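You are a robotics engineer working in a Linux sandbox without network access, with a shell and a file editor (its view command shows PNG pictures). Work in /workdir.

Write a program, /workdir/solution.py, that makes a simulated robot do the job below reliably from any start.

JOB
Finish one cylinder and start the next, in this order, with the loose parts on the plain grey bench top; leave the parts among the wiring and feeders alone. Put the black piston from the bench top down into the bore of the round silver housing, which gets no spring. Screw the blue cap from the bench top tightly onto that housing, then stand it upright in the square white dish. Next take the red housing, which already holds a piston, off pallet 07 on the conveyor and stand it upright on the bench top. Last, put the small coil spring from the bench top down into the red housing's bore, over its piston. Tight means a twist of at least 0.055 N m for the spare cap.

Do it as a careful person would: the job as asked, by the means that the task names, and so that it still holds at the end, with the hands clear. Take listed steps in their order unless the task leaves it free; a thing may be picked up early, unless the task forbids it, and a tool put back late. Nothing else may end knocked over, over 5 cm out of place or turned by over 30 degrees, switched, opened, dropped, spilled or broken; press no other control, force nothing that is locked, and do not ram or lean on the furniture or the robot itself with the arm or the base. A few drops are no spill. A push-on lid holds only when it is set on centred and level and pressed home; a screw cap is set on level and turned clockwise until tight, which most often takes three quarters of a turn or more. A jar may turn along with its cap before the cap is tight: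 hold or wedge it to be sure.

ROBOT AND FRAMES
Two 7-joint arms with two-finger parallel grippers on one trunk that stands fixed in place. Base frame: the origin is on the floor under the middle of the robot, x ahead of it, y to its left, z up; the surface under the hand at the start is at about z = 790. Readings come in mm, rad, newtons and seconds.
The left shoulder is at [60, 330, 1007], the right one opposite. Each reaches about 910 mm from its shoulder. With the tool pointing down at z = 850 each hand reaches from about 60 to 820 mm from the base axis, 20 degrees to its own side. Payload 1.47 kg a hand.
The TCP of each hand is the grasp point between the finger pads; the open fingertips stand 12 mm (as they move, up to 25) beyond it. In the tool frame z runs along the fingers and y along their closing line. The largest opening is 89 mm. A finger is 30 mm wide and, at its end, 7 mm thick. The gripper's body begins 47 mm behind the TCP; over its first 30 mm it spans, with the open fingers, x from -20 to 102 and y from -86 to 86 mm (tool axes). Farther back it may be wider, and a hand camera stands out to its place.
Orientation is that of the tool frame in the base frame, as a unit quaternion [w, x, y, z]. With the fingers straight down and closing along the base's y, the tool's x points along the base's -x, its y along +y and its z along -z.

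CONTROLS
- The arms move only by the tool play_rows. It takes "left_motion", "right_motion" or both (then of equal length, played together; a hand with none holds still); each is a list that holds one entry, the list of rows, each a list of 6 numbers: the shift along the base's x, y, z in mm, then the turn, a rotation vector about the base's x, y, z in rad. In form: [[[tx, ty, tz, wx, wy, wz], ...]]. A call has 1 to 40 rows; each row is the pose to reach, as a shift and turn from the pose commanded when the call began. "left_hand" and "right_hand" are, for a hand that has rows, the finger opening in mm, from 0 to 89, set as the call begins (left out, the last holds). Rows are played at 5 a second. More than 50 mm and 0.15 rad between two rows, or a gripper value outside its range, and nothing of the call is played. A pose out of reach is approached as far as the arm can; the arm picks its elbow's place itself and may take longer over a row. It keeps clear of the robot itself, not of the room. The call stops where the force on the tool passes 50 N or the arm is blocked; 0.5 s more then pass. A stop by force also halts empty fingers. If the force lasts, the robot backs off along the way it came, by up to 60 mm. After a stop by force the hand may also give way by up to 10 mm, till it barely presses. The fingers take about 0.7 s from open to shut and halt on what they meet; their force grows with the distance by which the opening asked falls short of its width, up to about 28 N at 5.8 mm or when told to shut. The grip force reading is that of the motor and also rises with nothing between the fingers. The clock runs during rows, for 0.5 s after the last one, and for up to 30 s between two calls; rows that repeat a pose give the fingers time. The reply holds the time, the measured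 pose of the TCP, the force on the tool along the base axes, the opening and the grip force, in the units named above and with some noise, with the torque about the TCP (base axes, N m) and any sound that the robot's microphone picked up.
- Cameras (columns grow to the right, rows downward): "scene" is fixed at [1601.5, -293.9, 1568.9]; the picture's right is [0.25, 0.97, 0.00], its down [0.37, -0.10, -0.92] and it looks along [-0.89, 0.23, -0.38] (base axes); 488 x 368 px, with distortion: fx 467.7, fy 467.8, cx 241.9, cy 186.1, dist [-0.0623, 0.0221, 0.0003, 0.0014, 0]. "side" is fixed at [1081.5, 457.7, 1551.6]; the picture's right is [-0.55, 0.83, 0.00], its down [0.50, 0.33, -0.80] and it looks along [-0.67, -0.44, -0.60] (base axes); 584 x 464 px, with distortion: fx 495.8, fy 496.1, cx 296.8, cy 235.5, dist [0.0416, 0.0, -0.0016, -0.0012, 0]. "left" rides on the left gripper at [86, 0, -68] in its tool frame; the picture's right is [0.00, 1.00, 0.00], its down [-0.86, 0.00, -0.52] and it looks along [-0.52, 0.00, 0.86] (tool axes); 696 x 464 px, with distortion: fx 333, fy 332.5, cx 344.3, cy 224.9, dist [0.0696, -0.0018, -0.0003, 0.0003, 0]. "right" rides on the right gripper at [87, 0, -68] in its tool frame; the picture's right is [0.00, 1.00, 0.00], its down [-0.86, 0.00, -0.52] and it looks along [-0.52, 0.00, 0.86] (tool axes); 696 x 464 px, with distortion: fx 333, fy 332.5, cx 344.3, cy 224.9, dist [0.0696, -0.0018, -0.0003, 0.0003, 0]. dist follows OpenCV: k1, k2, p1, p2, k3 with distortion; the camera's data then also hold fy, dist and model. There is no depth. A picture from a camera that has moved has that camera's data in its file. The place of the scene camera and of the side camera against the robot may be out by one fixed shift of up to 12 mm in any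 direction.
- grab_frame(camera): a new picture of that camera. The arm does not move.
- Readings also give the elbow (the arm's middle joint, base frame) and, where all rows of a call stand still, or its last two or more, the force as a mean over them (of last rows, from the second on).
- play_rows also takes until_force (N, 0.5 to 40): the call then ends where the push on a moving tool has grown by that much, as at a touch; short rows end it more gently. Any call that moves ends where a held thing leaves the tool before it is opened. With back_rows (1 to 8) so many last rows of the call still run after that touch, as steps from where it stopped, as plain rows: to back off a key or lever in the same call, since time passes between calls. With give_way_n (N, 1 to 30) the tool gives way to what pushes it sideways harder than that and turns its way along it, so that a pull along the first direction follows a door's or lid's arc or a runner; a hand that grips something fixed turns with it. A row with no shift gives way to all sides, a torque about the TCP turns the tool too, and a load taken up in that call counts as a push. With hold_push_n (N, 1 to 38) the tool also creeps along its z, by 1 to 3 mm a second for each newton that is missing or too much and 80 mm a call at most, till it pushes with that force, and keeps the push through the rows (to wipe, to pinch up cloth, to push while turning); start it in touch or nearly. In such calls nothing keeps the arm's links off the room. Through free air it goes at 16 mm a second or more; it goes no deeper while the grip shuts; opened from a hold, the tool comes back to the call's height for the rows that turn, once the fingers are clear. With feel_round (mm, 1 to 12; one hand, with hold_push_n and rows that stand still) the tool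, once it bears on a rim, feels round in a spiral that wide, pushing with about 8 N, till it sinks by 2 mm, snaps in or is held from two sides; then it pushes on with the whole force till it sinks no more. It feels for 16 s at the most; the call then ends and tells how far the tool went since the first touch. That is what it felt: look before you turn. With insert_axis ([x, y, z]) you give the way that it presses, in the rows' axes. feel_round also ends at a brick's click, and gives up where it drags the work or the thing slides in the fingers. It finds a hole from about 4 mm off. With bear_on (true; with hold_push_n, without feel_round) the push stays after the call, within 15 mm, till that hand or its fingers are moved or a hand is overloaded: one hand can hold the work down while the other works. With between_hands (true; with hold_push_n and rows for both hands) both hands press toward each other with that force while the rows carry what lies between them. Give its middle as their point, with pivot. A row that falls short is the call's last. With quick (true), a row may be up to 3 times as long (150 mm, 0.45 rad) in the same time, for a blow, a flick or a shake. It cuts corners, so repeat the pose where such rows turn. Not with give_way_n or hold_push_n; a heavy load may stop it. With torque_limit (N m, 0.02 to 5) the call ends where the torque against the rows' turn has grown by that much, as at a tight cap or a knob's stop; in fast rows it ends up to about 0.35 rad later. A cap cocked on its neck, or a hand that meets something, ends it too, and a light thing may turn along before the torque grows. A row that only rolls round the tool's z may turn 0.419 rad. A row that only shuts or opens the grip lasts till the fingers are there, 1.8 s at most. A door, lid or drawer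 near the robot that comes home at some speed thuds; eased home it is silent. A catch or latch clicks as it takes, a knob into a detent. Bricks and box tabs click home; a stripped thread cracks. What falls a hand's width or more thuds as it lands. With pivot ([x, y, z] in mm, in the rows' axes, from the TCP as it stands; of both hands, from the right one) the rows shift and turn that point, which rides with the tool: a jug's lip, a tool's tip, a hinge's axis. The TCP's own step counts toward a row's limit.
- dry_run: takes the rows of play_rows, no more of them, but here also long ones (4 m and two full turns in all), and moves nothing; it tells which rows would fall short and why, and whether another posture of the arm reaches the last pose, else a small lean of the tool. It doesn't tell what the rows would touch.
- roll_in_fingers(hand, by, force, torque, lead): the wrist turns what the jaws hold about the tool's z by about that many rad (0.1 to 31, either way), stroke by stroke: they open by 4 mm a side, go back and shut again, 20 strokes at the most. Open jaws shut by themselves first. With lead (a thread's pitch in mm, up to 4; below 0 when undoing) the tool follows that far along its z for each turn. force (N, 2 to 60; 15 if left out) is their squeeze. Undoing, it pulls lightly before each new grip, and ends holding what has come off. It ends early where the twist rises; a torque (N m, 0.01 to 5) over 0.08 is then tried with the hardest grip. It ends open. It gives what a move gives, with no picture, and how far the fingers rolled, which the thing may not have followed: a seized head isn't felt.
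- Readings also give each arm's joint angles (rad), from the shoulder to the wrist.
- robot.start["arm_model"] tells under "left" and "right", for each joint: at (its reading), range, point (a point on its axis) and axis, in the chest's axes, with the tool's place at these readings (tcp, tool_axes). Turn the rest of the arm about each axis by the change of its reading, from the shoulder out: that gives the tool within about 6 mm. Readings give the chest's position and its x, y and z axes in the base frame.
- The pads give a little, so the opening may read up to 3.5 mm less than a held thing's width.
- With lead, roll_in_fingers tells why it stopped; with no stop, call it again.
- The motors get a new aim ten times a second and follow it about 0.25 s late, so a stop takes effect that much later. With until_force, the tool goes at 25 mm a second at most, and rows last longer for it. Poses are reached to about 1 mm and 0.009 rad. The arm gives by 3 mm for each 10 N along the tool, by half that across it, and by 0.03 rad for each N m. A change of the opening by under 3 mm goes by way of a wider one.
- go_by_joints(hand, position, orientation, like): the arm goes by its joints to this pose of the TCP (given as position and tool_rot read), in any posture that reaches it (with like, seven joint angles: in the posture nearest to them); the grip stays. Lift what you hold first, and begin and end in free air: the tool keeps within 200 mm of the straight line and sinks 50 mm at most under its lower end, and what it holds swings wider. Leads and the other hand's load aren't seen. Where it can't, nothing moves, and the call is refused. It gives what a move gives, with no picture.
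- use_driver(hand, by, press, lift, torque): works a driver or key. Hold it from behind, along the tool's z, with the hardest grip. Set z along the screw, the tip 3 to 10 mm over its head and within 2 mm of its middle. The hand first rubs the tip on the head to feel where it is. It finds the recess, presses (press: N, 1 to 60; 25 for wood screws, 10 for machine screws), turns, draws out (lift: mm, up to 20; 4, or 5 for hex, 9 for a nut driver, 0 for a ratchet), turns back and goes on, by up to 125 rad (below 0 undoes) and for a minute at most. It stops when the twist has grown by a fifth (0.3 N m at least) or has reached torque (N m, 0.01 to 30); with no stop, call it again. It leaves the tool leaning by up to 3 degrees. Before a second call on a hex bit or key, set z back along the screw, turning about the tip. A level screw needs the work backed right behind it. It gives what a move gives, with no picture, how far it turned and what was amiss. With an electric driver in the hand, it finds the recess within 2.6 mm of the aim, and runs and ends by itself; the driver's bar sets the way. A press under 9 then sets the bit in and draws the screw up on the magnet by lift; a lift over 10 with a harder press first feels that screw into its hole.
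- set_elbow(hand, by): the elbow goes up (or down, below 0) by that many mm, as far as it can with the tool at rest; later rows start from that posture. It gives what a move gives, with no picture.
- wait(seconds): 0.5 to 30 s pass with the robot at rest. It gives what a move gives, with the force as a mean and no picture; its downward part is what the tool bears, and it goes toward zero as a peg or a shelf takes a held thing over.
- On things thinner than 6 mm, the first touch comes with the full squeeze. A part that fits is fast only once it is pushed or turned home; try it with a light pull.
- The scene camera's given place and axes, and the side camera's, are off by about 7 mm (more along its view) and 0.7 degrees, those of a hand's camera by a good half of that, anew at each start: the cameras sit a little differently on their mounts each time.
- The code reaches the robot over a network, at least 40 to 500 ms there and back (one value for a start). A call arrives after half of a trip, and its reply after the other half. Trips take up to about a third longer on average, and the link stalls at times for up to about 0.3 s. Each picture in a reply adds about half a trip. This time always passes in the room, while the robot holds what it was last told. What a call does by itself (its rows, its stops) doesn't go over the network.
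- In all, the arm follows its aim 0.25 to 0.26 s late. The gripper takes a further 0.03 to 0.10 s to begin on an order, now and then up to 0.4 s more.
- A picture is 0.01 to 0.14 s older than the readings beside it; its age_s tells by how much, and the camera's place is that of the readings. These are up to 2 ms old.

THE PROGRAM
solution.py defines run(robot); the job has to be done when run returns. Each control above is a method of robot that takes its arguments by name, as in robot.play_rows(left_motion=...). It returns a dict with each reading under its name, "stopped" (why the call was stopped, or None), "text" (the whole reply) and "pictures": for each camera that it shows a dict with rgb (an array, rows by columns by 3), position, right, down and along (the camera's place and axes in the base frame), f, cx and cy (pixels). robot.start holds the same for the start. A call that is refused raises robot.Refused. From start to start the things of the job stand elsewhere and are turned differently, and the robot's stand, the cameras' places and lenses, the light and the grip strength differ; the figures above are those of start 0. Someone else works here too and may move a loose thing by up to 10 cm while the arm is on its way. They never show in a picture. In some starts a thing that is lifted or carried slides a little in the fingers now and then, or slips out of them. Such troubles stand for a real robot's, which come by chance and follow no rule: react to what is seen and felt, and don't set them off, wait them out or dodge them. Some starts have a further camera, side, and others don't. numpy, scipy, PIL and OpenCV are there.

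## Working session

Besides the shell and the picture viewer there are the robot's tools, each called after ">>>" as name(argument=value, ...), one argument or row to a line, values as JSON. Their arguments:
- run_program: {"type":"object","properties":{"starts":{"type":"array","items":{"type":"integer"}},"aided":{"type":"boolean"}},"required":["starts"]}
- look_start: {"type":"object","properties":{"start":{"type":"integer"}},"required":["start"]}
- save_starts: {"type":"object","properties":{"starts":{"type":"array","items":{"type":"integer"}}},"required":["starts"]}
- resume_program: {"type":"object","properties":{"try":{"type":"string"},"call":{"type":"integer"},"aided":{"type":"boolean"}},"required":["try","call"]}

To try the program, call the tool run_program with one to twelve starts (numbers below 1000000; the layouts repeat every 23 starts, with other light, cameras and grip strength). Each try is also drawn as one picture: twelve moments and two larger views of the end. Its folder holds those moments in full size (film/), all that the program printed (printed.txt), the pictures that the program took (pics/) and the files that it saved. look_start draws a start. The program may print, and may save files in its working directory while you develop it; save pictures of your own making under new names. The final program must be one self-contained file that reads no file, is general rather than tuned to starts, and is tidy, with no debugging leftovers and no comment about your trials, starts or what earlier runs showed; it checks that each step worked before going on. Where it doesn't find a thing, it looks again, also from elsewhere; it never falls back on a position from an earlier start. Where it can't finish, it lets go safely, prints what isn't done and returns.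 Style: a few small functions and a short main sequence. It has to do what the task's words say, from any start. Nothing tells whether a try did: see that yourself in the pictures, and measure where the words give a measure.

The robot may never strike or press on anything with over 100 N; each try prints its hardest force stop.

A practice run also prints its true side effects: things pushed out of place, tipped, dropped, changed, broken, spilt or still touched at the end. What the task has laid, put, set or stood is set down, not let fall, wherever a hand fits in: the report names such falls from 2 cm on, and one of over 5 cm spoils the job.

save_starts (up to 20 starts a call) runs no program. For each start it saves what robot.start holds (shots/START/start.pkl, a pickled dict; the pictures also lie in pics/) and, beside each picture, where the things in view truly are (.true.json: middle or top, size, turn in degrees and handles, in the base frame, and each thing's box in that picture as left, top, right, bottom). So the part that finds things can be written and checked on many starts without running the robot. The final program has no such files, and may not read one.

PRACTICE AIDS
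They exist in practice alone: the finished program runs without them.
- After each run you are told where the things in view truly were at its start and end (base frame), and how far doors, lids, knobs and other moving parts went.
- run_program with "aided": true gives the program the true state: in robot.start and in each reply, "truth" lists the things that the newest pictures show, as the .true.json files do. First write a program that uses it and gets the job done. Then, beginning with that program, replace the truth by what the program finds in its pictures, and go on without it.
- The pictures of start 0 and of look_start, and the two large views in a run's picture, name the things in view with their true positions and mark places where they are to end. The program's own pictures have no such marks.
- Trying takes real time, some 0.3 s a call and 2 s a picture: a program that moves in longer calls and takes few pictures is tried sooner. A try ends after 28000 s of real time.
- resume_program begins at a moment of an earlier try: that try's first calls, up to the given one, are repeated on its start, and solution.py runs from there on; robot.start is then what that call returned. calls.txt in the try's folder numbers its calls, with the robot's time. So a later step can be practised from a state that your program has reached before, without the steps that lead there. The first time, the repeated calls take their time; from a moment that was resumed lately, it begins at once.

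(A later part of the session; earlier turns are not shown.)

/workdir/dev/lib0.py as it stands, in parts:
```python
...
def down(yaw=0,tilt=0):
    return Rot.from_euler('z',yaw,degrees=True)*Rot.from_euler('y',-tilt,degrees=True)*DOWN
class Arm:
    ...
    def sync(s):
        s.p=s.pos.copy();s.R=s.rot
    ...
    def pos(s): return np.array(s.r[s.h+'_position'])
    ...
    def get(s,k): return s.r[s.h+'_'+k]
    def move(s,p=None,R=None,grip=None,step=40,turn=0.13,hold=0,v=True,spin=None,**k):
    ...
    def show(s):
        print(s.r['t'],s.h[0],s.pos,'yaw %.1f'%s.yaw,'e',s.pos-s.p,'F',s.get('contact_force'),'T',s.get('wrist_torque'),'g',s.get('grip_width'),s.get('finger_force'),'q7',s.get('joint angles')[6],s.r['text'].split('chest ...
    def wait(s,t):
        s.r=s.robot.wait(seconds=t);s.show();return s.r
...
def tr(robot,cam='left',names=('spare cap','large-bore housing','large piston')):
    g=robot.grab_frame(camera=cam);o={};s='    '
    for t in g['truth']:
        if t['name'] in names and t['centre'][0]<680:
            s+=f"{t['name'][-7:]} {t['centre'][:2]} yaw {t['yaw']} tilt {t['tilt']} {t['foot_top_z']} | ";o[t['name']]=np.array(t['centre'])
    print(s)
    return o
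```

>>> run_program(
  starts=[1],
  aided=true,
)

```text
start 1: the program ran to its end; ended at 57 s after 38 calls; force stops 0; side effects: housing silver is still touched; spare cap is still touched; picture: runs/007_start1/film.png
truly, at the start (base frame, mm): large piston middle [462.0, 229.0, 802.0], turned 8.0 degrees; housing silver top [585.0, 139.0, 793.0], turned -46.0 degrees; large-bore housing middle [585.0, 139.0, 802.0], turned -124.0 degrees; weighing dish top [606.0, -42.0, 793.0], turned -167.0 degrees; large-bore housing middle [792.0, 413.0, 973.0], turned -100.0 degrees; assembly bench top top [480.0, -350.0, 790.0], turned -90.0 degrees; coil spring middle [556.0, 269.0, 798.0], turned -44.0 degrees; housing red top [792.0, 413.0, 964.0], turned -90.0 degrees; small piston middle [465.0, -70.0, 802.0], turned -90.0 degrees; spare cap middle [450.0, 30.0, 794.0], turned -90.0 degrees
truly, at the end (base frame, mm): large piston middle [427.0, 176.0, 802.0], turned 13.0 degrees; housing silver top [589.0, 137.0, 793.0], turned 89.0 degrees; large-bore housing middle [589.0, 138.0, 802.0], turned 11.0 degrees; weighing dish top [606.0, -42.0, 793.0], turned -167.0 degrees; large-bore housing middle [792.0, 413.0, 973.0], turned -100.0 degrees; assembly bench top top [480.0, -350.0, 790.0], turned -90.0 degrees; coil spring middle [556.0, 269.0, 798.0], turned -44.0 degrees; housing red top [792.0, 413.0, 964.0], turned -90.0 degrees; spare cap middle [589.0, 138.0, 815.0], turned 0.0 degrees; weighing dish middle [606.0, -42.0, 795.0], turned -167.0 degrees; small piston middle [465.0, -70.0, 802.0], turned -90.0 degrees; stray cap middle [826.0, -19.0, 794.0], turned -90.0 degrees; small piston middle [792.0, 413.0, 976.0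], turned -90.0 degrees; carrier pallet middle [848.0, 447.0, 944.0], turned -90.0 degrees
 yaw 13.0 tilt 0 [790.0, 814.0] | housing [587.0, 139.0] yaw -124.0 tilt 0 [790.0, 815.0] | are cap [587.0, 139.0] yaw -120.0 tilt 0 [811.0, 819.0] | 
38.2 l [588.6 138.4 838.8] yaw -140.0 e [ 1.8 -0.4 -0.5] F [-1.6, -0.4, 12.3] T [0.03, 0.04, 0.07] g 39.4 27.3 q7 0.853 
     piston [427.0, 176.0] yaw 13.0 tilt 0 [790.0, 814.0] | housing [589.0, 139.0] yaw -139.0 tilt 0 [790.0, 815.0] | are cap [589.0, 139.0] yaw -150.0 tilt 0 [811.0, 819.0] | 
40.9 l [588.8 138.4 838.7] yaw -169.9 e [ 0.2  0.  -0.1] F [1.2, 0.2, 10.9] T [0.0, 0.0, 0.03] g 39.4 27.9 q7 0.374 
     piston [427.0, 176.0] yaw 13.0 tilt 0 [790.0, 814.0] | housing [589.0, 138.0] yaw -169.0 tilt 0 [790.0, 815.0] | are cap [589.0, 138.0] yaw 180.0 tilt 0 [811.0, 819.0] | 
43.5 l [588.7 138.3 838.6] yaw 160.3 e [-0.1 -0.1 -0.1] F [-0.1, -0.6, 11.0] T [-0.04, 0.02, 0.0] g 39.4 27.0 q7 -0.103 
     piston [427.0, 176.0] yaw 13.0 tilt 0 [790.0, 814.0] | housing [589.0, 138.0] yaw 161.0 tilt 0 [790.0, 815.0] | are cap [589.0, 138.0] yaw 150.0 tilt 0 [811.0, 819.0] | 
46.2 l [589.2 136.9 838.4] yaw 130.3 e [ 0.5 -1.4 -0.2] F [0.9, -0.6, 13.0] T [-0.11, 0.05, 0.02] g 39.4 27.7 q7 -0.588 
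     piston [427.0, 176.0] yaw 13.0 tilt 0 [790.0, 814.0] | housing [590.0, 137.0] yaw 131.0 tilt 0 [790.0, 815.0] | are cap [590.0, 137.0] yaw 120.0 tilt 0 [811.0, 819.0] | 
48.9 l [588.8 136.7 838.4] yaw 100.0 e [-0.4 -0.2  0. ] F [0.7, -1.8, 11.4] T [-0.1, 0.06, 0.02] g 39.4 27.4 q7 -1.075 
     piston [427.0, 176.0] yaw 13.0 tilt 0 [790.0, 814.0] | housing [589.0, 136.0] yaw 101.0 tilt 0 [790.0, 815.0] | are cap [589.0, 136.0] yaw 90.0 tilt 0 [811.0, 819.0] | 
51.5 l [587.8 136.7 838.6] yaw 69.9 e [-1.   0.   0.2] F [-0.4, -0.5, 12.4] T [0.0, 0.12, 0.08] g 39.4 27.8 q7 -1.566 
     piston [427.0, 176.0] yaw 13.0 tilt 0 [790.0, 814.0] | housing [588.0, 136.0] yaw 71.0 tilt 0 [790.0, 815.0] | are cap [588.0, 136.0] yaw 60.0 tilt 0 [811.0, 819.0] | 
54.1 l [587.9 137.  838.6] yaw 40.0 e [0.1 0.3 0. ] F [0.2, -0.3, 12.6] T [0.09, 0.11, 0.05] g 39.4 27.7 q7 -2.047 
     piston [427.0, 176.0] yaw 13.0 tilt 0 [790.0, 814.0] | housing [588.0, 136.0] yaw 41.0 tilt 0 [790.0, 815.0] | are cap [588.0, 137.0] yaw 30.0 tilt 0 [811.0, 819.0] | 
56.8 l [588.7 137.7 838.4] yaw 10.2 e [ 0.8  0.7 -0.2] F [0.0, 0.0, 11.2] T [0.03, -0.05, 0.02] g 39.4 27.3 q7 -2.531 
     piston [427.0, 176.0] yaw 13.0 tilt 0 [790.0, 814.0] | housing [589.0, 138.0] yaw 11.0 tilt 0 [790.0, 815.0] | are cap [589.0, 138.0] yaw 0.0 tilt 0 [811.0, 819.0] |
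```

```bash
cd /workdir; cut -c1-230 $(ls -d runs/* | tail -1)/printed.txt | head -14
```

```text
6.3 l [461.6 229.4 831.2] yaw 90.1 e [-0.4  0.4  0. ] F [0.0, -0.1, 0.1] T [-0.02, 0.0, 0.02] g 29.8 0.1 q7 -1.346 
11.1 l [583.9 138.  859. ] yaw 90.0 e [-1.1 -1.   0. ] F [-0.7, -0.3, -0.1] T [0.03, -0.01, 0.04] g 0.1 23.2 q7 -1.326 
14.1 l [585.4 139.  841.1] yaw 90.0 e [ 0.4  0.  -0.4] F [0.6, -0.1, -0.5] T [0.0, 0.03, -0.03] g 0.1 22.8 q7 -1.335 
     piston [427.0, 176.0] yaw 13.0 tilt 0 [790.0, 814.0] | housing [585.0, 139.0] yaw -124.0 tilt 0 [790.0, 815.0] | are cap [450.0, 30.0] yaw -90.0 tilt 0 [790.0, 798.0] | 
25.3 l [449.8  29.6 818.2] yaw -80.0 e [-0.2 -0.4 -0.4] F [-0.5, -0.4, 0.1] T [-0.03, 0.02, -0.02] g 50.2 0.1 q7 2.162 
26.7 l [449.7  29.7 818.2] yaw -80.0 e [-0.3 -0.3 -0.4] F [0.3, 0.3, -0.7] T [-0.01, 0.01, 0.01] g 39.4 28.1 q7 2.162 
30.2 l [585.3 139.4 851.2] yaw -80.0 e [ 0.3  0.4 -0.8] F [0.3, 0.6, 0.3] T [-0.01, -0.03, -0.03] g 39.4 28.1 q7 1.817 
32.9 l [585.1 139.2 839.8] yaw -80.0 e [0.1 0.2 7.8] F [-0.4, 0.5, 0.7] T [-0.01, 0.0, 0.01] g 39.4 27.7 q7 1.808 stopped in row 10 (left hand): the force on the tool changed by as much as was asked; the commanded pose now lies on
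     piston [427.0, 176.0] yaw 13.0 tilt 0 [790.0, 814.0] | housing [585.0, 140.0] yaw -124.0 tilt 0 [790.0, 815.0] | are cap [585.0, 140.0] yaw -90.0 tilt 0 [812.0, 820.0] | 
35.6 l [586.8 138.8 839.3] yaw -109.8 e [ 1.7 -0.4 -0.5] F [-2.7, 1.1, 12.2] T [0.05, 0.09, 0.02] g 39.4 27.9 q7 1.335 
     piston [427.0, 176.0] yaw 13.0 tilt 0 [790.0, 814.0] | housing [587.0, 139.0] yaw -124.0 tilt 0 [790.0, 815.0] | are cap [587.0, 139.0] yaw -120.0 tilt 0 [811.0, 819.0] | 
38.2 l [588.6 138.4 838.8] yaw -140.0 e [ 1.8 -0.4 -0.5] F [-1.6, -0.4, 12.3] T [0.03, 0.04, 0.07] g 39.4 27.3 q7 0.853 
     piston [427.0, 176.0] yaw 13.0 tilt 0 [790.0, 814.0] | housing [589.0, 139.0] yaw -139.0 tilt 0 [790.0, 815.0] | are cap [589.0, 139.0] yaw -150.0 tilt 0 [811.0, 819.0] | 
40.9 l [588.8 138.4 838.7] yaw -169.9 e [ 0.2  0.  -0.1] F [1.2, 0.2, 10.9] T [0.0, 0.0, 0.03] g 39.4 27.9 q7 0.374 
```

```bash
cd /workdir; sed -n 16,23p runs/007_start1/calls.txt; cat > solution.py <<'E'
import sys; sys.path.insert(0,'/workdir/dev')
from lib0 import *
def tq(L,n=8):
    v=[]
    for i in range(n):
        L.r=L.robot.wait(seconds=0.5);v.append(L.get('wrist_torque')[2])
    print('   Tz',v,np.mean(v))
def run(robot):
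    L=Arm(robot,'left')
    h=L.pos
    L.move(grip=50,hold=2)
    L.move(h+[0,0,10]);tq(L)
    L.move(grip=24,hold=2); tr(robot)
    L.move(L.p-[0,0,10],step=1.5,until_force=4)
    for i,f in enumerate([10,10,10,20,20,30,30,38,38]):
        L.move(spin=-25,hold_push_n=f,turn=0.1)
        L.sync(); tq(L,5);tr(robot)
E
```

```text
16 27.8 s play_rows
17 29.4 s play_rows
18 30.2 s play_rows
19 32.9 s play_rows
20 33.0 s grab_frame
21 35.6 s play_rows
22 35.7 s grab_frame
23 38.2 s play_rows
```

>>> resume_program(
  try="runs/007_start1",
  call=19,
  aided=true,
)

```text
start 1: the program ran to its end; ended at 116 s after 76 calls; force stops 0; side effects: spare cap is still touched; picture: runs/008_start1/film.png
truly, at the start (base frame, mm): large piston middle [462.0, 229.0, 802.0], turned 8.0 degrees; housing silver top [585.0, 139.0, 793.0], turned -46.0 degrees; large-bore housing middle [585.0, 139.0, 802.0], turned -124.0 degrees; weighing dish top [606.0, -42.0, 793.0], turned -167.0 degrees; large-bore housing middle [792.0, 413.0, 973.0], turned -100.0 degrees; assembly bench top top [480.0, -350.0, 790.0], turned -90.0 degrees; coil spring middle [556.0, 269.0, 798.0], turned -44.0 degrees; housing red top [792.0, 413.0, 964.0], turned -90.0 degrees; small piston middle [465.0, -70.0, 802.0], turned -90.0 degrees; spare cap middle [450.0, 30.0, 794.0], turned -90.0 degrees
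truly, at the end (base frame, mm): large piston middle [427.0, 176.0, 802.0], turned 13.0 degrees; housing silver top [598.0, 135.0, 793.0], turned 138.0 degrees; large-bore housing middle [598.0, 135.0, 802.0], turned 60.0 degrees; weighing dish top [606.0, -42.0, 793.0], turned -167.0 degrees; large-bore housing middle [792.0, 413.0, 973.0], turned -100.0 degrees; assembly bench top top [480.0, -350.0, 790.0], turned -90.0 degrees; coil spring middle [556.0, 269.0, 798.0], turned -44.0 degrees; housing red top [792.0, 413.0, 964.0], turned -90.0 degrees; spare cap middle [598.0, 135.0, 815.0], turned 49.0 degrees; weighing dish middle [606.0, -42.0, 795.0], turned -167.0 degrees; small piston middle [465.0, -70.0, 802.0], turned -90.0 degrees; stray cap middle [826.0, -19.0, 794.0], turned -90.0 degrees; small piston middle [792.0, 413.0, 976.0], turned -90.0 degrees; carrier pallet middle [848.0, 447.0, 944.0], turned -90.0 degrees
ousing [588.0, 138.0] yaw -128.0 tilt 0 [790.0, 815.0] | are cap [588.0, 138.0] yaw -140.0 tilt 0 [811.0, 819.0] | 
64.4 l [587.4 137.4 844.1] yaw -154.8 e [ 0.2 -0.8 -0.1] F [-0.1, -0.2, 9.0] T [0.04, 0.05, 0.04] g 24.9 0.6 q7 0.621 
   Tz [0.0, -0.02, 0.03, 0.0, 0.02] 0.006
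     piston [427.0, 176.0] yaw 13.0 tilt 0 [790.0, 814.0] | housing [588.0, 137.0] yaw -153.0 tilt 0 [790.0, 815.0] | are cap [588.0, 137.0] yaw -165.0 tilt 0 [811.0, 819.0] | 
72.6 l [590.  137.  842.9] yaw -180.0 e [ 2.6 -0.4 -1.2] F [0.6, 0.1, 17.2] T [-0.05, 0.15, 0.02] g 27.4 2.5 q7 0.211 
   Tz [-0.01, 0.0, 0.02, 0.04, 0.01] 0.012
     piston [427.0, 176.0] yaw 13.0 tilt 0 [790.0, 814.0] | housing [591.0, 135.0] yaw -177.0 tilt 1 [790.0, 815.0] | are cap [591.0, 135.0] yaw 172.0 tilt 1 [811.0, 819.0] | 
80.1 l [589.8 134.3 843.3] yaw 155.0 e [-0.2 -2.7  0.4] F [0.2, -1.8, 17.8] T [0.03, 0.24, 0.06] g 25.1 2.7 q7 -0.19 
   Tz [0.03, 0.02, 0.04, 0.03, 0.05] 0.033999999999999996
     piston [427.0, 176.0] yaw 13.0 tilt 0 [790.0, 814.0] | housing [590.0, 133.0] yaw 158.0 tilt 1 [790.0, 815.0] | are cap [589.0, 133.0] yaw 147.0 tilt 1 [811.0, 820.0] | 
87.5 l [591.  133.8 843.2] yaw 130.2 e [ 1.2 -0.5 -0.1] F [-2.8, -2.6, 31.0] T [0.07, 0.36, 0.13] g 25.1 4.9 q7 -0.586 
   Tz [0.05, 0.01, -0.02, -0.02, 0.0] 0.004000000000000002
     piston [427.0, 176.0] yaw 13.0 tilt 0 [790.0, 814.0] | housing [591.0, 133.0] yaw 134.0 tilt 1 [790.0, 815.0] | are cap [591.0, 133.0] yaw 122.0 tilt 1 [811.0, 819.0] | 
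95.0 l [592.  134.5 842.8] yaw 105.2 e [ 1.   0.7 -0.4] F [-4.2, -1.7, 30.5] T [0.19, 0.25, 0.15] g 25.8 5.2 q7 -0.99 
   Tz [0.03, 0.0, -0.02, -0.01, 0.06] 0.012
     piston [427.0, 176.0] yaw 13.0 tilt 0 [790.0, 814.0] | housing [592.0, 134.0] yaw 109.0 tilt 0 [790.0, 815.0] | are cap [592.0, 134.0] yaw 98.0 tilt 1 [811.0, 819.0] | 
102.8 l [595.1 135.9 842.6] yaw 80.3 e [ 3.1  1.4 -0.2] F [-2.0, 1.6, 36.5] T [0.08, -0.04, 0.1] g 25.8 6.9 q7 -1.389 
   Tz [0.02, 0.01, -0.03, 0.0, 0.0] 0.0
     piston [427.0, 176.0] yaw 13.0 tilt 0 [790.0, 814.0] | housing [596.0, 135.0] yaw 85.0 tilt 0 [790.0, 815.0] | are cap [596.0, 135.0] yaw 73.0 tilt 0 [811.0, 819.0] | 
110.3 l [597.6 135.7 842.4] yaw 55.8 e [ 2.5 -0.2 -0.2] F [1.2, 1.5, 37.7] T [-0.22, -0.15, 0.18] g 25.8 6.1 q7 -1.791 
   Tz [0.0, 0.0, 0.01, 0.02, 0.01] 0.008
     piston [427.0, 176.0] yaw 13.0 tilt 0 [790.0, 814.0] | housing [598.0, 135.0] yaw 60.0 tilt 0 [790.0, 815.0] | are cap [598.0, 135.0] yaw 49.0 tilt 1 [811.0, 819.0] |
```

```bash
cd /workdir; cut -c1-200 $(ls -d runs/* | tail -1)/printed.txt | sed 's/piston[^|]*|//' | head -24
```

```text
34.0 l [585.  138.9 840.5] yaw -80.0 e [0. 0. 0.] F [-0.1, 0.1, 0.0] T [-0.02, 0.02, -0.02] g 50.4 0.1 q7 1.81 
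34.8 l [585.2 139.2 850.2] yaw -80.0 e [ 0.2  0.3 -0.3] F [-0.2, 0.2, -0.7] T [0.0, -0.01, 0.01] g 50.4 0.0 q7 1.82 
   Tz [0.03, 0.01, 0.01, 0.02, 0.0, -0.01, 0.0, 0.04] 0.0125
45.5 l [585.1 138.9 850. ] yaw -80.0 e [ 0.1  0.  -0.5] F [-0.5, 0.3, -0.4] T [0.0, 0.02, -0.02] g 24.6 0.1 q7 1.819 
      housing [585.0, 139.0] yaw -124.0 tilt 0 [790.0, 815.0] | are cap [585.0, 139.0] yaw -90.0 tilt 0 [812.0, 820.0] | 
47.8 l [584.9 138.7 844.8] yaw -80.0 e [-0.1 -0.2  4.3] F [-0.5, 0.1, 0.5] T [0.0, 0.04, -0.02] g 24.6 0.4 q7 1.817 stopped in row 7 (left hand): the force on the tool changed by as much as was asked;
49.4 l [586.1 138.7 844.4] yaw -105.1 e [ 1.2  0.  -0.4] F [-2.1, 0.3, 10.3] T [0.09, 0.12, 0.0] g 24.9 1.2 q7 1.414 
   Tz [0.0, 0.0, 0.0, -0.01, -0.01] -0.004
      housing [587.0, 138.0] yaw -124.0 tilt 0 [790.0, 815.0] | are cap [587.0, 138.0] yaw -115.0 tilt 0 [811.0, 819.0] | 
56.8 l [587.2 138.2 844.2] yaw -129.7 e [ 1.1 -0.5 -0.2] F [-1.0, 0.2, 9.3] T [0.0, 0.1, 0.03] g 24.9 1.3 q7 1.023 
   Tz [-0.03, 0.04, -0.01, 0.01, 0.01] 0.004000000000000001
      housing [588.0, 138.0] yaw -128.0 tilt 0 [790.0, 815.0] | are cap [588.0, 138.0] yaw -140.0 tilt 0 [811.0, 819.0] | 
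64.4 l [587.4 137.4 844.1] yaw -154.8 e [ 0.2 -0.8 -0.1] F [-0.1, -0.2, 9.0] T [0.04, 0.05, 0.04] g 24.9 0.6 q7 0.621 
   Tz [0.0, -0.02, 0.03, 0.0, 0.02] 0.006
      housing [588.0, 137.0] yaw -153.0 tilt 0 [790.0, 815.0] | are cap [588.0, 137.0] yaw -165.0 tilt 0 [811.0, 819.0] | 
72.6 l [590.  137.  842.9] yaw -180.0 e [ 2.6 -0.4 -1.2] F [0.6, 0.1, 17.2] T [-0.05, 0.15, 0.02] g 27.4 2.5 q7 0.211 
   Tz [-0.01, 0.0, 0.02, 0.04, 0.01] 0.012
      housing [591.0, 135.0] yaw -177.0 tilt 1 [790.0, 815.0] | are cap [591.0, 135.0] yaw 172.0 tilt 1 [811.0, 819.0] | 
80.1 l [589.8 134.3 843.3] yaw 155.0 e [-0.2 -2.7  0.4] F [0.2, -1.8, 17.8] T [0.03, 0.24, 0.06] g 25.1 2.7 q7 -0.19 
   Tz [0.03, 0.02, 0.04, 0.03, 0.05] 0.033999999999999996
      housing [590.0, 133.0] yaw 158.0 tilt 1 [790.0, 815.0] | are cap [589.0, 133.0] yaw 147.0 tilt 1 [811.0, 820.0] | 
87.5 l [591.  133.8 843.2] yaw 130.2 e [ 1.2 -0.5 -0.1] F [-2.8, -2.6, 31.0] T [0.07, 0.36, 0.13] g 25.1 4.9 q7 -0.586 
   Tz [0.05, 0.01, -0.02, -0.02, 0.0] 0.004000000000000002
      housing [591.0, 133.0] yaw 134.0 tilt 1 [790.0, 815.0] | are cap [591.0, 133.0] yaw 122.0 tilt 1 [811.0, 819.0] | 
```

```bash
cd /workdir; cat > solution.py <<'E'
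import sys; sys.path.insert(0,'/workdir/dev')
from lib0 import *
def run(robot):
    L=Arm(robot,'left')
    L.move(L.p+[0,0,12],v=False); h=tr(robot,names=('spare cap','large-bore housing'))['spare cap']
    L.move([h[0],h[1],850],down(45),grip=50,hold=2,v=False)
    L.move([h[0],h[1],815.9+24.1],step=2)
    L.move(grip=37,hold=2)
    L.move(L.p+[0,0,8]);tr(robot,names=('spare cap','large-bore housing'))
    L.move(L.p-[0,0,8],step=2,v=False)
    L.move(grip=50,hold=2,v=False)
    L.move(L.p+[0,0,10],v=False)
    L.move(grip=24,hold=2,v=False)
    L.move(L.p-[0,0,10],step=1.5,until_force=4,v=False)
    for i,f in enumerate([6,10,15,20,25,30,38]):
        L.move(spin=20,hold_push_n=f,turn=0.1)
        L.sync(); tr(robot,names=('spare cap','large-bore housing'))
E
```

```text
(no output)
```

>>> resume_program(
  try="runs/008_start1",
  call=76,
  aided=true,
)

```text
start 1: the program ran to its end; ended at 129 s after 26 calls; force stops 0; side effects: bench is still touched; housing silver is still touched; spare cap is still touched; picture: runs/009_start1/film.png
truly, at the start (base frame, mm): large piston middle [462.0, 229.0, 802.0], turned 8.0 degrees; housing silver top [585.0, 139.0, 793.0], turned -46.0 degrees; large-bore housing middle [585.0, 139.0, 802.0], turned -124.0 degrees; weighing dish top [606.0, -42.0, 793.0], turned -167.0 degrees; large-bore housing middle [792.0, 413.0, 973.0], turned -100.0 degrees; assembly bench top top [480.0, -350.0, 790.0], turned -90.0 degrees; coil spring middle [556.0, 269.0, 798.0], turned -44.0 degrees; housing red top [792.0, 413.0, 964.0], turned -90.0 degrees; small piston middle [465.0, -70.0, 802.0], turned -90.0 degrees; spare cap middle [450.0, 30.0, 794.0], turned -90.0 degrees
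truly, at the end (base frame, mm): large piston middle [427.0, 176.0, 802.0], turned 13.0 degrees; housing silver top [593.0, 134.0, 793.0], turned -107.0 degrees; large-bore housing middle [593.0, 134.0, 803.0], turned 175.0 degrees; weighing dish top [606.0, -42.0, 793.0], turned -167.0 degrees; large-bore housing middle [792.0, 413.0, 973.0], turned -100.0 degrees; assembly bench top top [480.0, -350.0, 790.0], turned -90.0 degrees; coil spring middle [556.0, 269.0, 798.0], turned -44.0 degrees; housing red top [792.0, 413.0, 964.0], turned -90.0 degrees; spare cap middle [593.0, 135.0, 815.0], turned 165.0 degrees; weighing dish middle [606.0, -42.0, 795.0], turned -167.0 degrees; small piston middle [465.0, -70.0, 802.0], turned -90.0 degrees; stray cap middle [826.0, -19.0, 794.0], turned -90.0 degrees; small piston middle [792.0, 413.0, 976.0], turned -90.0 degrees; carrier pallet middle [848.0, 447.0, 944.0], turned -90.0 degrees
    housing [589.0, 135.0] yaw 108.0 tilt 0 [790.0, 815.0] | are cap [589.0, 135.0] yaw 96.0 tilt 1 [811.0, 819.0] | 
100.8 l [583.7 139.8 821.5] yaw 44.7 e [ -5.3   4.8 -18.5] F [1.1, -0.8, 6.0] T [-0.09, -0.02, 0.0] g 54.5 5.3 q7 -1.944 
106.9 l [584.  139.8 821.2] yaw 44.7 e [ -5.    4.8 -18.8] F [0.6, -0.8, 6.5] T [-0.03, -0.03, 0.03] g 41.6 4.1 q7 -1.943 
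107.9 l [582.6 140.7 826.6] yaw 44.8 e [ -6.4   5.7 -21.4] F [0.7, -1.2, 3.9] T [-0.02, 0.02, 0.02] g 39.2 0.0 q7 -1.944 
    housing [579.0, 147.0] yaw 62.0 tilt 0 [790.0, 815.0] | are cap [579.0, 147.0] yaw 51.0 tilt 0 [811.0, 819.0] | 
118.3 l [582.3 140.4 828.3] yaw 65.1 e [-0.8 -0.1 -1.5] F [0.2, -1.4, 4.9] T [-0.05, 0.02, -0.01] g 26.0 2.3 q7 -1.616 
    housing [572.0, 146.0] yaw 90.0 tilt 3 [790.0, 817.0] | are cap [572.0, 145.0] yaw 80.0 tilt 3 [811.0, 821.0] | 
119.9 l [583.7 140.9 825.8] yaw 84.9 e [ 1.4  0.5 -2.5] F [-0.4, -0.4, 8.2] T [0.0, 0.01, -0.04] g 26.9 4.7 q7 -1.304 
    housing [572.0, 142.0] yaw 105.0 tilt 0 [790.0, 815.0] | are cap [572.0, 142.0] yaw 95.0 tilt 0 [811.0, 819.0] | 
121.6 l [584.7 140.5 822.7] yaw 105.0 e [ 1.  -0.4 -3.1] F [-2.4, 0.4, 13.3] T [0.02, 0.01, -0.04] g 29.1 9.8 q7 -0.979 
    housing [574.0, 140.0] yaw 112.0 tilt 1 [790.0, 815.0] | are cap [574.0, 140.0] yaw 101.0 tilt 1 [811.0, 819.0] | 
123.3 l [586.  139.9 818.3] yaw 125.0 e [ 1.3 -0.6 -4.4] F [-0.1, 1.6, 15.6] T [0.02, -0.03, -0.07] g 31.7 18.6 q7 -0.658 
    housing [575.0, 138.0] yaw 119.0 tilt 0 [790.0, 815.0] | are cap [575.0, 138.0] yaw 109.0 tilt 1 [811.0, 819.0] | 
125.0 l [589.  138.9 815.3] yaw 144.8 e [ 3. -1. -3.] F [-0.1, -0.2, 23.2] T [0.23, -0.02, -0.09] g 33.2 18.1 q7 -0.346 
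    housing [579.0, 134.0] yaw 135.0 tilt 1 [790.0, 815.0] | are cap [579.0, 134.0] yaw 126.0 tilt 1 [811.0, 820.0] | 
126.6 l [593.7 141.5 815.4] yaw 165.2 e [4.7 2.6 0.1] F [7.9, 2.5, 28.3] T [0.46, 0.05, -0.19] g 33.2 17.4 q7 -0.026 
    housing [586.0, 133.0] yaw 155.0 tilt 1 [790.0, 815.0] | are cap [586.0, 133.0] yaw 146.0 tilt 1 [811.0, 820.0] | 
128.3 l [597.3 145.3 815.5] yaw -175.1 e [3.6 3.8 0.1] F [7.7, 7.0, 38.9] T [0.61, 0.26, -0.26] g 33.2 17.3 q7 0.284 
    housing [593.0, 134.0] yaw 175.0 tilt 1 [790.0, 815.0] | are cap [593.0, 135.0] yaw 165.0 tilt 1 [811.0, 820.0] |
```

```bash
cd /workdir; tail -3 runs/008_start1/calls.txt; cat > solution.py <<'E'
import sys; sys.path.insert(0,'/workdir/dev')
from lib0 import *
N=('spare cap','large-bore housing')
def run(robot):
    L=Arm(robot,'left')
    L.move(L.p+[0,0,35]); L.sync(); h=tr(robot,names=N)['spare cap']
    L.move([h[0],h[1],855],down(45),grip=50,hold=2)
    L.move([h[0],h[1],815.9+24.1],step=2)
    L.move(grip=37,hold=2)
    L.move(L.p+[0,0,8]);tr(robot,names=N)
    L.move(L.p-[0,0,8],step=2,v=False)
    L.move(grip=50,hold=2,v=False)
    L.move(L.p+[0,0,10],v=False)
    L.move(grip=24,hold=2,v=False)
    L.move(L.p-[0,0,10],step=1.5,until_force=4,v=False)
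    for i,f in enumerate([6,10,15,20,25,30,38]):
        L.move(spin=20,hold_push_n=f,turn=0.1)
        tr(robot,names=N)
E
```

```text
93 114.9 s wait
94 116.0 s wait
95 116.1 s grab_frame
```

>>> resume_program(
  try="runs/008_start1",
  call=95,
  aided=true,
)

```text
start 1: the program ran to its end; ended at 142 s after 26 calls; force stops 0; side effects: spare cap is still touched; picture: runs/010_start1/film.png
truly, at the start (base frame, mm): large piston middle [462.0, 229.0, 802.0], turned 8.0 degrees; housing silver top [585.0, 139.0, 793.0], turned -46.0 degrees; large-bore housing middle [585.0, 139.0, 802.0], turned -124.0 degrees; weighing dish top [606.0, -42.0, 793.0], turned -167.0 degrees; large-bore housing middle [792.0, 413.0, 973.0], turned -100.0 degrees; assembly bench top top [480.0, -350.0, 790.0], turned -90.0 degrees; coil spring middle [556.0, 269.0, 798.0], turned -44.0 degrees; housing red top [792.0, 413.0, 964.0], turned -90.0 degrees; small piston middle [465.0, -70.0, 802.0], turned -90.0 degrees; spare cap middle [450.0, 30.0, 794.0], turned -90.0 degrees
truly, at the end (base frame, mm): large piston middle [427.0, 176.0, 802.0], turned 13.0 degrees; housing silver top [588.0, 142.0, 793.0], turned 166.0 degrees; large-bore housing middle [588.0, 142.0, 802.0], turned 88.0 degrees; weighing dish top [606.0, -42.0, 793.0], turned -167.0 degrees; large-bore housing middle [792.0, 413.0, 973.0], turned -100.0 degrees; assembly bench top top [480.0, -350.0, 790.0], turned -90.0 degrees; coil spring middle [556.0, 269.0, 798.0], turned -44.0 degrees; housing red top [792.0, 413.0, 964.0], turned -90.0 degrees; spare cap middle [588.0, 142.0, 815.0], turned -170.0 degrees; weighing dish middle [606.0, -42.0, 795.0], turned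 -167.0 degrees; small piston middle [465.0, -70.0, 802.0], turned -90.0 degrees; stray cap middle [826.0, -19.0, 794.0], turned -90.0 degrees; small piston middle [792.0, 413.0, 976.0], turned -90.0 degrees; carrier pallet middle [848.0, 447.0, 944.0], turned -90.0 degrees
.0, 0.01, 0.03] g 23.8 0.1 q7 -1.801 stopped in row 1 (left hand): the held thing left the tool; the commanded pose is now the measured one
    housing [581.0, 142.0] yaw 62.0 tilt 0 [790.0, 815.0] | are cap [581.0, 142.0] yaw 51.0 tilt 0 [811.0, 819.0] | 
117.8 l [581.3 142.5 855. ] yaw 45.2 e [0.3 0.5 0. ] F [-0.1, 0.2, -0.2] T [0.01, 0.0, 0.02] g 49.8 0.1 q7 -1.969 
120.0 l [581.2 142.1 840.1] yaw 45.2 e [0.2 0.1 0.1] F [0.2, -0.1, 0.6] T [0.02, 0.01, -0.02] g 49.8 0.1 q7 -1.965 
121.5 l [581.1 142.  840. ] yaw 45.2 e [0.1 0.  0. ] F [0.3, 0.2, -0.5] T [-0.02, 0.0, 0.03] g 39.2 8.4 q7 -1.965 
122.3 l [581.4 142.4 847.8] yaw 45.2 e [ 0.4  0.4 -0.2] F [-0.7, -0.3, -0.8] T [0.03, -0.01, 0.04] g 39.2 8.7 q7 -1.967 
    housing [581.0, 142.0] yaw 63.0 tilt 0 [798.0, 823.0] | are cap [581.0, 142.0] yaw 51.0 tilt 0 [819.0, 827.0] | 
131.3 l [582.8 142.8 844.3] yaw 65.0 e [ 1.3  0.8 -0.2] F [0.2, 0.7, 5.8] T [0.03, 0.11, -0.02] g 24.2 0.1 q7 -1.639 
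    housing [583.0, 143.0] yaw 81.0 tilt 0 [790.0, 815.0] | are cap [583.0, 143.0] yaw 70.0 tilt 0 [811.0, 819.0] | 
132.9 l [583.3 142.9 844.4] yaw 84.9 e [ 1.8  0.9 -0.1] F [-1.2, 0.8, 11.3] T [0.03, 0.07, -0.02] g 24.8 1.3 q7 -1.311 
    housing [584.0, 143.0] yaw 85.0 tilt 0 [790.0, 815.0] | are cap [584.0, 143.0] yaw 90.0 tilt 0 [811.0, 819.0] | 
134.5 l [583.3 142.8 844.6] yaw 105.0 e [1.8 0.8 0.1] F [-0.7, 1.3, 14.7] T [0.06, 0.18, 0.0] g 24.8 1.2 q7 -0.983 
    housing [584.0, 143.0] yaw 85.0 tilt 0 [790.0, 815.0] | are cap [584.0, 143.0] yaw 110.0 tilt 0 [811.0, 820.0] | 
136.7 l [585.6 141.7 843.9] yaw 125.2 e [ 4.1 -0.3 -0.6] F [-1.6, 1.7, 18.4] T [0.18, 0.19, 0.03] g 24.8 2.1 q7 -0.644 
    housing [587.0, 143.0] yaw 86.0 tilt 0 [790.0, 815.0] | are cap [587.0, 143.0] yaw 131.0 tilt 0 [811.0, 820.0] | 
138.4 l [586.4 141.1 843.9] yaw 144.9 e [ 4.9 -0.9 -0.6] F [-3.6, 2.2, 25.7] T [0.21, 0.3, -0.01] g 25.7 3.1 q7 -0.318 
    housing [587.0, 143.0] yaw 87.0 tilt 0 [790.0, 815.0] | are cap [587.0, 143.0] yaw 150.0 tilt 0 [811.0, 820.0] | 
140.1 l [587.5 141.3 843.7] yaw 164.9 e [ 6.  -0.7 -0.8] F [-4.5, 2.1, 29.2] T [0.15, 0.42, -0.06] g 25.7 4.2 q7 0.01 
    housing [587.0, 143.0] yaw 87.0 tilt 0 [790.0, 815.0] | are cap [588.0, 143.0] yaw 170.0 tilt 1 [811.0, 820.0] | 
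141.7 l [588.6 140.9 843.6] yaw -175.1 e [ 7.1 -1.1 -0.9] F [-4.0, 2.8, 37.0] T [0.16, 0.46, -0.05] g 26.0 6.1 q7 0.333 
    housing [588.0, 142.0] yaw 88.0 tilt 0 [790.0, 815.0] | are cap [588.0, 142.0] yaw -170.0 tilt 1 [811.0, 820.0] |
```

```bash
cd /workdir; tail -22 runs/010_start1/calls.txt | head -4; cat > solution.py <<'E'
import sys; sys.path.insert(0,'/workdir/dev')
from lib0 import *
N=('spare cap','large-bore housing')
def q(R): x=R.as_quat(); return [float(x[3]),float(x[0]),float(x[1]),float(x[2])]
def tq(L,n=6):
    v=[]
    for i in range(n):
        L.r=L.robot.wait(seconds=0.5);v.append([L.get('wrist_torque')[2],L.r['right_wrist_torque'][2]])
    print('   Tz',np.round(np.mean(v,0),3))
def run(robot):
    L=Arm(robot,'left');R=Arm(robot,'right')
    L.move(grip=0,hold=2)
    L.move([450,30,1000],down(180),v=True)
    h=tr(robot,names=N)['large-bore housing']
    RR=down(90,90)
    pr=np.array([h[0],h[1]-16,h[2]-10])
    r=robot.go_by_joints(hand='right',position=[float(x) for x in pr-[0,80,0]],orientation=q(RR))
    R.r=r;R.sync();R.show();print(R.get('joint angles'))
    R.move(pr-[0,50,0],RR,grip=60)
    R.move(pr,step=8)
    tr(robot,'right',names=N)
    R.move(grip=0,hold=3)
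    tr(robot,names=N);tq(L)
E
```

```text
100 121.5 s play_rows
101 122.3 s play_rows
102 122.4 s grab_frame
103 123.9 s play_rows
```

>>> resume_program(
  try="runs/010_start1",
  call=102,
  aided=true,
)

```text
start 1: the program ran to its end; ended at 146 s after 15 calls; force stops 0; side effects: housing silver is still touched; spare cap is still touched; picture: runs/011_start1/film.png
truly, at the start (base frame, mm): large piston middle [462.0, 229.0, 802.0], turned 8.0 degrees; housing silver top [585.0, 139.0, 793.0], turned -46.0 degrees; large-bore housing middle [585.0, 139.0, 802.0], turned -124.0 degrees; weighing dish top [606.0, -42.0, 793.0], turned -167.0 degrees; large-bore housing middle [792.0, 413.0, 973.0], turned -100.0 degrees; assembly bench top top [480.0, -350.0, 790.0], turned -90.0 degrees; coil spring middle [556.0, 269.0, 798.0], turned -44.0 degrees; housing red top [792.0, 413.0, 964.0], turned -90.0 degrees; small piston middle [465.0, -70.0, 802.0], turned -90.0 degrees; spare cap middle [450.0, 30.0, 794.0], turned -90.0 degrees
truly, at the end (base frame, mm): large piston middle [427.0, 176.0, 802.0], turned 13.0 degrees; housing silver top [449.0, 30.0, 952.0], turned -85.0 degrees; large-bore housing middle [449.0, 30.0, 962.0], turned -163.0 degrees; weighing dish top [606.0, -42.0, 793.0], turned -167.0 degrees; large-bore housing middle [792.0, 413.0, 973.0], turned -100.0 degrees; assembly bench top top [480.0, -350.0, 790.0], turned -90.0 degrees; coil spring middle [556.0, 269.0, 798.0], turned -44.0 degrees; housing red top [792.0, 413.0, 964.0], turned -90.0 degrees; spare cap middle [449.0, 30.0, 975.0], turned -174.0 degrees; small piston middle [465.0, -70.0, 802.0], turned -90.0 degrees; weighing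 dish middle [606.0, -42.0, 795.0], turned -167.0 degrees; stray cap middle [826.0, -19.0, 794.0], turned -90.0 degrees
124.0 l [581.6 142.7 848.3] yaw 45.2 e [ 0.  -0.1 -0.1] F [-0.6, 0.5, -1.1] T [-0.02, 0.0, 0.02] g 39.6 26.6 q7 -1.969 
128.5 l [448.7  30.2 999.5] yaw 179.7 e [-1.3  0.2 -0.5] F [-0.3, 0.6, -0.3] T [0.02, -0.01, 0.03] g 39.6 26.5 q7 0.654 
    housing [449.0, 30.0] yaw -163.0 tilt 0 [949.0, 975.0] | are cap [449.0, 30.0] yaw -174.0 tilt 0 [970.0, 979.0] | 
133.2 r [449.1 -65.5 951.8] yaw -134.9 e [0. 0. 0.] F [0.7, 0.6, 0.4] T [-0.02, -0.02, -0.01] g 88.8 0.0 q7 0.504 
[-0.155, 0.241, 0.211, 2.398, 1.588, 1.506, 0.504]
134.6 r [449.  -36.3 952.7] yaw -45.2 e [ 0.  -0.3  0.7] F [0.4, -0.5, 0.2] T [0.03, -0.05, 0.01] g 60.0 0.1 q7 0.503 
136.6 r [448.4  13.5 952.2] yaw -45.2 e [-0.6 -0.5  0.2] F [-0.2, 0.7, -0.2] T [0.04, 0.03, 0.02] g 60.0 0.0 q7 0.492 
    housing [449.0, 30.0] yaw -163.0 tilt 0 [949.0, 974.0] | are cap [449.0, 30.0] yaw -174.0 tilt 0 [970.0, 979.0] | 
138.7 r [448.7  13.6 952.3] yaw -45.3 e [-0.3 -0.4  0.3] F [0.5, 0.6, -0.3] T [0.01, 0.01, 0.03] g 39.7 28.0 q7 0.492 
    housing [449.0, 30.0] yaw -163.0 tilt 1 [949.0, 975.0] | are cap [449.0, 30.0] yaw -174.0 tilt 1 [970.0, 979.0] | 
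   Tz [0.   0.02]
```

```bash
cd /workdir; tail -1 runs/011_start1/calls.txt; cat >> dev/lib0.py <<'E'
def rel(r):
    o={t['name']:t for t in r['truth'] if 'centre' in t and t['centre'][0]<680}
    c,h=o.get('spare cap'),o.get('large-bore housing')
    if not(c and h):return 'n/a'
    return f"rel {(c['yaw']-h['yaw']+180)%360-180:.0f} hy {h['yaw']} dz {c['foot_top_z'][0]-h['foot_top_z'][0]},{c['centre'][2]-h['centre'][2]} tilt {c['tilt']}"
def extra(r): return r['text'].split('chest axes')[1].partition('\n')[2][:150]+' '.join(l for l in r['text'].split('\n') if 'sound' in l or 'heard' in l)
E
cat > solution.py <<'E'
import sys; sys.path.insert(0,'/workdir/dev')
from lib0 import *
def run(robot):
    L=Arm(robot,'left')
    robot.grab_frame(camera='left')
    def step(a,n=4):
        r=L.move(spin=a,v=False);v=[];ex=extra(r)
        for i in range(n+1):
            v.append([r['left_wrist_torque'][2],r['right_wrist_torque'][2],r['left_contact_force'][2]])
            if i<n:r=robot.wait(seconds=0.5)
        v=np.array(v)
        print(a,'yaw %.1f z %.1f'%(L.yaw,L.pos[2]),'first',v[0,:2],'mean',v.mean(0).round(3),rel(r),ex)
    for a in [1,1,1,1,2,4,10,20,-20,-10,-4,-2,-2,-1,-1,-1,-1,-1,-1,-1,1,1,1,1,1,1,1,1,2]: step(a)
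E
```

```text
117 145.8 s wait
```

>>> resume_program(
  try="runs/011_start1",
  call=117,
  aided=true,
)

```text
start 1: the program ran to its end; ended at 303 s after 146 calls; force stops 0; side effects: housing silver is still touched; spare cap is still touched; picture: runs/012_start1/film.png
truly, at the start (base frame, mm): large piston middle [462.0, 229.0, 802.0], turned 8.0 degrees; housing silver top [585.0, 139.0, 793.0], turned -46.0 degrees; large-bore housing middle [585.0, 139.0, 802.0], turned -124.0 degrees; weighing dish top [606.0, -42.0, 793.0], turned -167.0 degrees; large-bore housing middle [792.0, 413.0, 973.0], turned -100.0 degrees; assembly bench top top [480.0, -350.0, 790.0], turned -90.0 degrees; coil spring middle [556.0, 269.0, 798.0], turned -44.0 degrees; housing red top [792.0, 413.0, 964.0], turned -90.0 degrees; small piston middle [465.0, -70.0, 802.0], turned -90.0 degrees; spare cap middle [450.0, 30.0, 794.0], turned -90.0 degrees
truly, at the end (base frame, mm): large piston middle [427.0, 176.0, 802.0], turned 13.0 degrees; housing silver top [448.0, 30.0, 952.0], turned -85.0 degrees; large-bore housing middle [448.0, 30.0, 962.0], turned -163.0 degrees; weighing dish top [606.0, -42.0, 793.0], turned -167.0 degrees; large-bore housing middle [792.0, 413.0, 973.0], turned -100.0 degrees; assembly bench top top [480.0, -350.0, 790.0], turned -90.0 degrees; coil spring middle [556.0, 269.0, 798.0], turned -44.0 degrees; housing red top [792.0, 413.0, 964.0], turned -90.0 degrees; spare cap middle [448.0, 30.0, 975.0], turned -165.0 degrees; small piston middle [465.0, -70.0, 802.0], turned -90.0 degrees; weighing dish middle [606.0, -42.0, 795.0], turned -167.0 degrees; stray cap middle [826.0, -19.0, 794.0],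 turned -90.0 degrees
.4 z 1000.0 first [-0.02  0.01] mean [-0.02 -0.02 -0.14] rel -1 hy -163.0 dz 22.0,13.0 tilt 1 
10 yaw -160.4 z 999.8 first [-0.01 -0.01] mean [-0.02 -0.03  0.04] rel 9 hy -163.0 dz 21.0,13.0 tilt 0 
20 yaw -140.1 z 1000.1 first [ 0.01 -0.06] mean [-0.01 -0.03  0.56] rel 30 hy -163.0 dz 22.0,13.0 tilt 0 
-20 yaw -160.0 z 1000.0 first [ 0.01 -0.04] mean [ 0.03 -0.03  0.26] rel 10 hy -163.0 dz 22.0,13.0 tilt 1 
-10 yaw -170.1 z 999.7 first [ 0.07 -0.05] mean [ 0.04 -0.06  0.1 ] rel 0 hy -163.0 dz 21.0,13.0 tilt 0 
-4 yaw -173.9 z 999.8 first [ 0.05 -0.04] mean [ 0.04 -0.06  0.56] rel -4 hy -163.0 dz 21.0,13.0 tilt 1 
-2 yaw -176.2 z 999.7 first [ 0.05 -0.08] mean [ 0.06 -0.07  0.48] rel -6 hy -163.0 dz 21.0,13.0 tilt 1 
-2 yaw -177.9 z 999.7 first [ 0.04 -0.09] mean [ 0.03 -0.09  0.34] rel -8 hy -163.0 dz 21.0,13.0 tilt 1 
-1 yaw -179.0 z 999.7 first [ 0.02 -0.07] mean [ 0.01 -0.06  0.42] rel -9 hy -163.0 dz 21.0,13.0 tilt 1 
-1 yaw -180.0 z 999.6 first [ 0.03 -0.07] mean [ 0.03 -0.08  0.72] rel -10 hy -163.0 dz 21.0,13.0 tilt 1 
-1 yaw 179.0 z 999.6 first [ 0.09 -0.1 ] mean [ 0.03 -0.08  0.44] rel -11 hy -163.0 dz 21.0,13.0 tilt 1 
-1 yaw 178.2 z 999.6 first [ 0.11 -0.11] mean [ 0.1  -0.12  0.4 ] rel -11 hy -163.0 dz 21.0,13.0 tilt 1 
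-1 yaw 177.1 z 999.7 first [ 0.19 -0.14] mean [ 0.13 -0.13 -0.42] rel -11 hy -163.0 dz 21.0,13.0 tilt 1 
-1 yaw 176.4 z 1000.2 first [ 0.13 -0.17] mean [ 0.13 -0.14 -2.1 ] rel -11 hy -163.0 dz 22.0,13.0 tilt 1 
-1 yaw 175.2 z 999.9 first [ 0.22 -0.22] mean [ 0.18 -0.19  0.02] rel -11 hy -163.0 dz 21.0,13.0 tilt 1 
1 yaw 175.6 z 999.8 first [0.01 0.03] mean [-0.    0.01 -0.02] rel -11 hy -163.0 dz 21.0,13.0 tilt 1 
1 yaw 176.6 z 999.7 first [-0.03  0.02] mean [-0.04  0.01  0.06] rel -10 hy -163.0 dz 21.0,13.0 tilt 1 
1 yaw 177.7 z 999.8 first [-0.08  0.06] mean [-0.04  0.05 -0.06] rel -9 hy -163.0 dz 21.0,13.0 tilt 1 
1 yaw 178.7 z 999.7 first [-0.02  0.04] mean [-0.03  0.04  0.  ] rel -8 hy -163.0 dz 21.0,13.0 tilt 1 
1 yaw 179.5 z 999.7 first [-0.04  0.04] mean [-0.05  0.06  0.  ] rel -7 hy -163.0 dz 21.0,13.0 tilt 1 
1 yaw -179.5 z 999.8 first [-0.06  0.06] mean [-0.05  0.04  0.54] rel -6 hy -163.0 dz 21.0,13.0 tilt 1 
1 yaw -178.3 z 999.8 first [-0.06  0.05] mean [-0.06  0.04  0.5 ] rel -5 hy -163.0 dz 21.0,13.0 tilt 1 
1 yaw -177.2 z 999.8 first [-0.01  0.04] mean [-0.02  0.03  0.28] rel -4 hy -163.0 dz 21.0,13.0 tilt 1 
2 yaw -175.2 z 999.8 first [-0.03  0.07] mean [-0.03  0.06  0.54] rel -2 hy -163.0 dz 21.0,13.0 tilt 1
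```

```bash
cd /workdir; cut -c1-200 $(ls -d runs/* | tail -1)/printed.txt | head -12
```

```text
1 yaw -179.4 z 999.5 first [-0.05  0.06] mean [-0.05  0.05 -0.2 ] rel -10 hy -163.0 dz 21.0,12.0 tilt 0 
1 yaw -178.2 z 999.5 first [-0.03  0.02] mean [-0.04  0.05 -0.2 ] rel -9 hy -163.0 dz 21.0,13.0 tilt 0 
1 yaw -177.3 z 999.7 first [-0.02  0.02] mean [-0.03  0.02 -0.36] rel -8 hy -163.0 dz 21.0,13.0 tilt 1 
1 yaw -176.3 z 999.7 first [-0.04  0.  ] mean [-0.03 -0.01 -0.98] rel -7 hy -163.0 dz 22.0,13.0 tilt 1 
2 yaw -174.4 z 1000.0 first [-0.03  0.02] mean [-0.03  0.01  0.06] rel -5 hy -163.0 dz 21.0,13.0 tilt 1 
4 yaw -170.4 z 1000.0 first [-0.02  0.01] mean [-0.02 -0.02 -0.14] rel -1 hy -163.0 dz 22.0,13.0 tilt 1 
10 yaw -160.4 z 999.8 first [-0.01 -0.01] mean [-0.02 -0.03  0.04] rel 9 hy -163.0 dz 21.0,13.0 tilt 0 
20 yaw -140.1 z 1000.1 first [ 0.01 -0.06] mean [-0.01 -0.03  0.56] rel 30 hy -163.0 dz 22.0,13.0 tilt 0 
-20 yaw -160.0 z 1000.0 first [ 0.01 -0.04] mean [ 0.03 -0.03  0.26] rel 10 hy -163.0 dz 22.0,13.0 tilt 1 
-10 yaw -170.1 z 999.7 first [ 0.07 -0.05] mean [ 0.04 -0.06  0.1 ] rel 0 hy -163.0 dz 21.0,13.0 tilt 0 
-4 yaw -173.9 z 999.8 first [ 0.05 -0.04] mean [ 0.04 -0.06  0.56] rel -4 hy -163.0 dz 21.0,13.0 tilt 1 
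-2 yaw -176.2 z 999.7 first [ 0.05 -0.08] mean [ 0.06 -0.07  0.48] rel -6 hy -163.0 dz 21.0,13.0 tilt 1 
```

```bash
cd /workdir; tail -1 runs/012_start1/calls.txt; cat > solution.py <<'E'
import sys; sys.path.insert(0,'/workdir/dev')
from lib0 import *
def run(robot):
    L=Arm(robot,'left')
    robot.grab_frame(camera='left')
    def step(a,n=0,**k):
        r=L.move(spin=a,v=False,**k);v=[];ex=extra(r)
        for i in range(n+1):
            v.append([r['left_wrist_torque'][2],r['right_wrist_torque'][2],r['left_contact_force'][2]])
            if i<n:r=robot.wait(seconds=0.5)
        v=np.array(v)
        print(a,'yaw %.1f z %.1f'%(L.yaw,L.pos[2]),v.mean(0).round(3),rel(r),ex)
    for a in [-5,-10,-20]: step(a)
    for a in [2,2,2,2]: step(a,3)
    step(60)
    for i in range(5):
        L.move(L.p+[0,0,8],step=2,v=False);print('lift',L.get('contact_force'),rel(L.r),extra(L.r))
        step(50)
        L.move(L.p-[0,0,12],step=1,until_force=3,v=False);print('set',L.pos,rel(L.r))
        for j in range(8):
            step(-25,torque_limit=0.1,turn=0.05)
            if L.r['stopped']:break
        step(25*(j+1)+10)
E
```

```text
263 302.8 s wait
```

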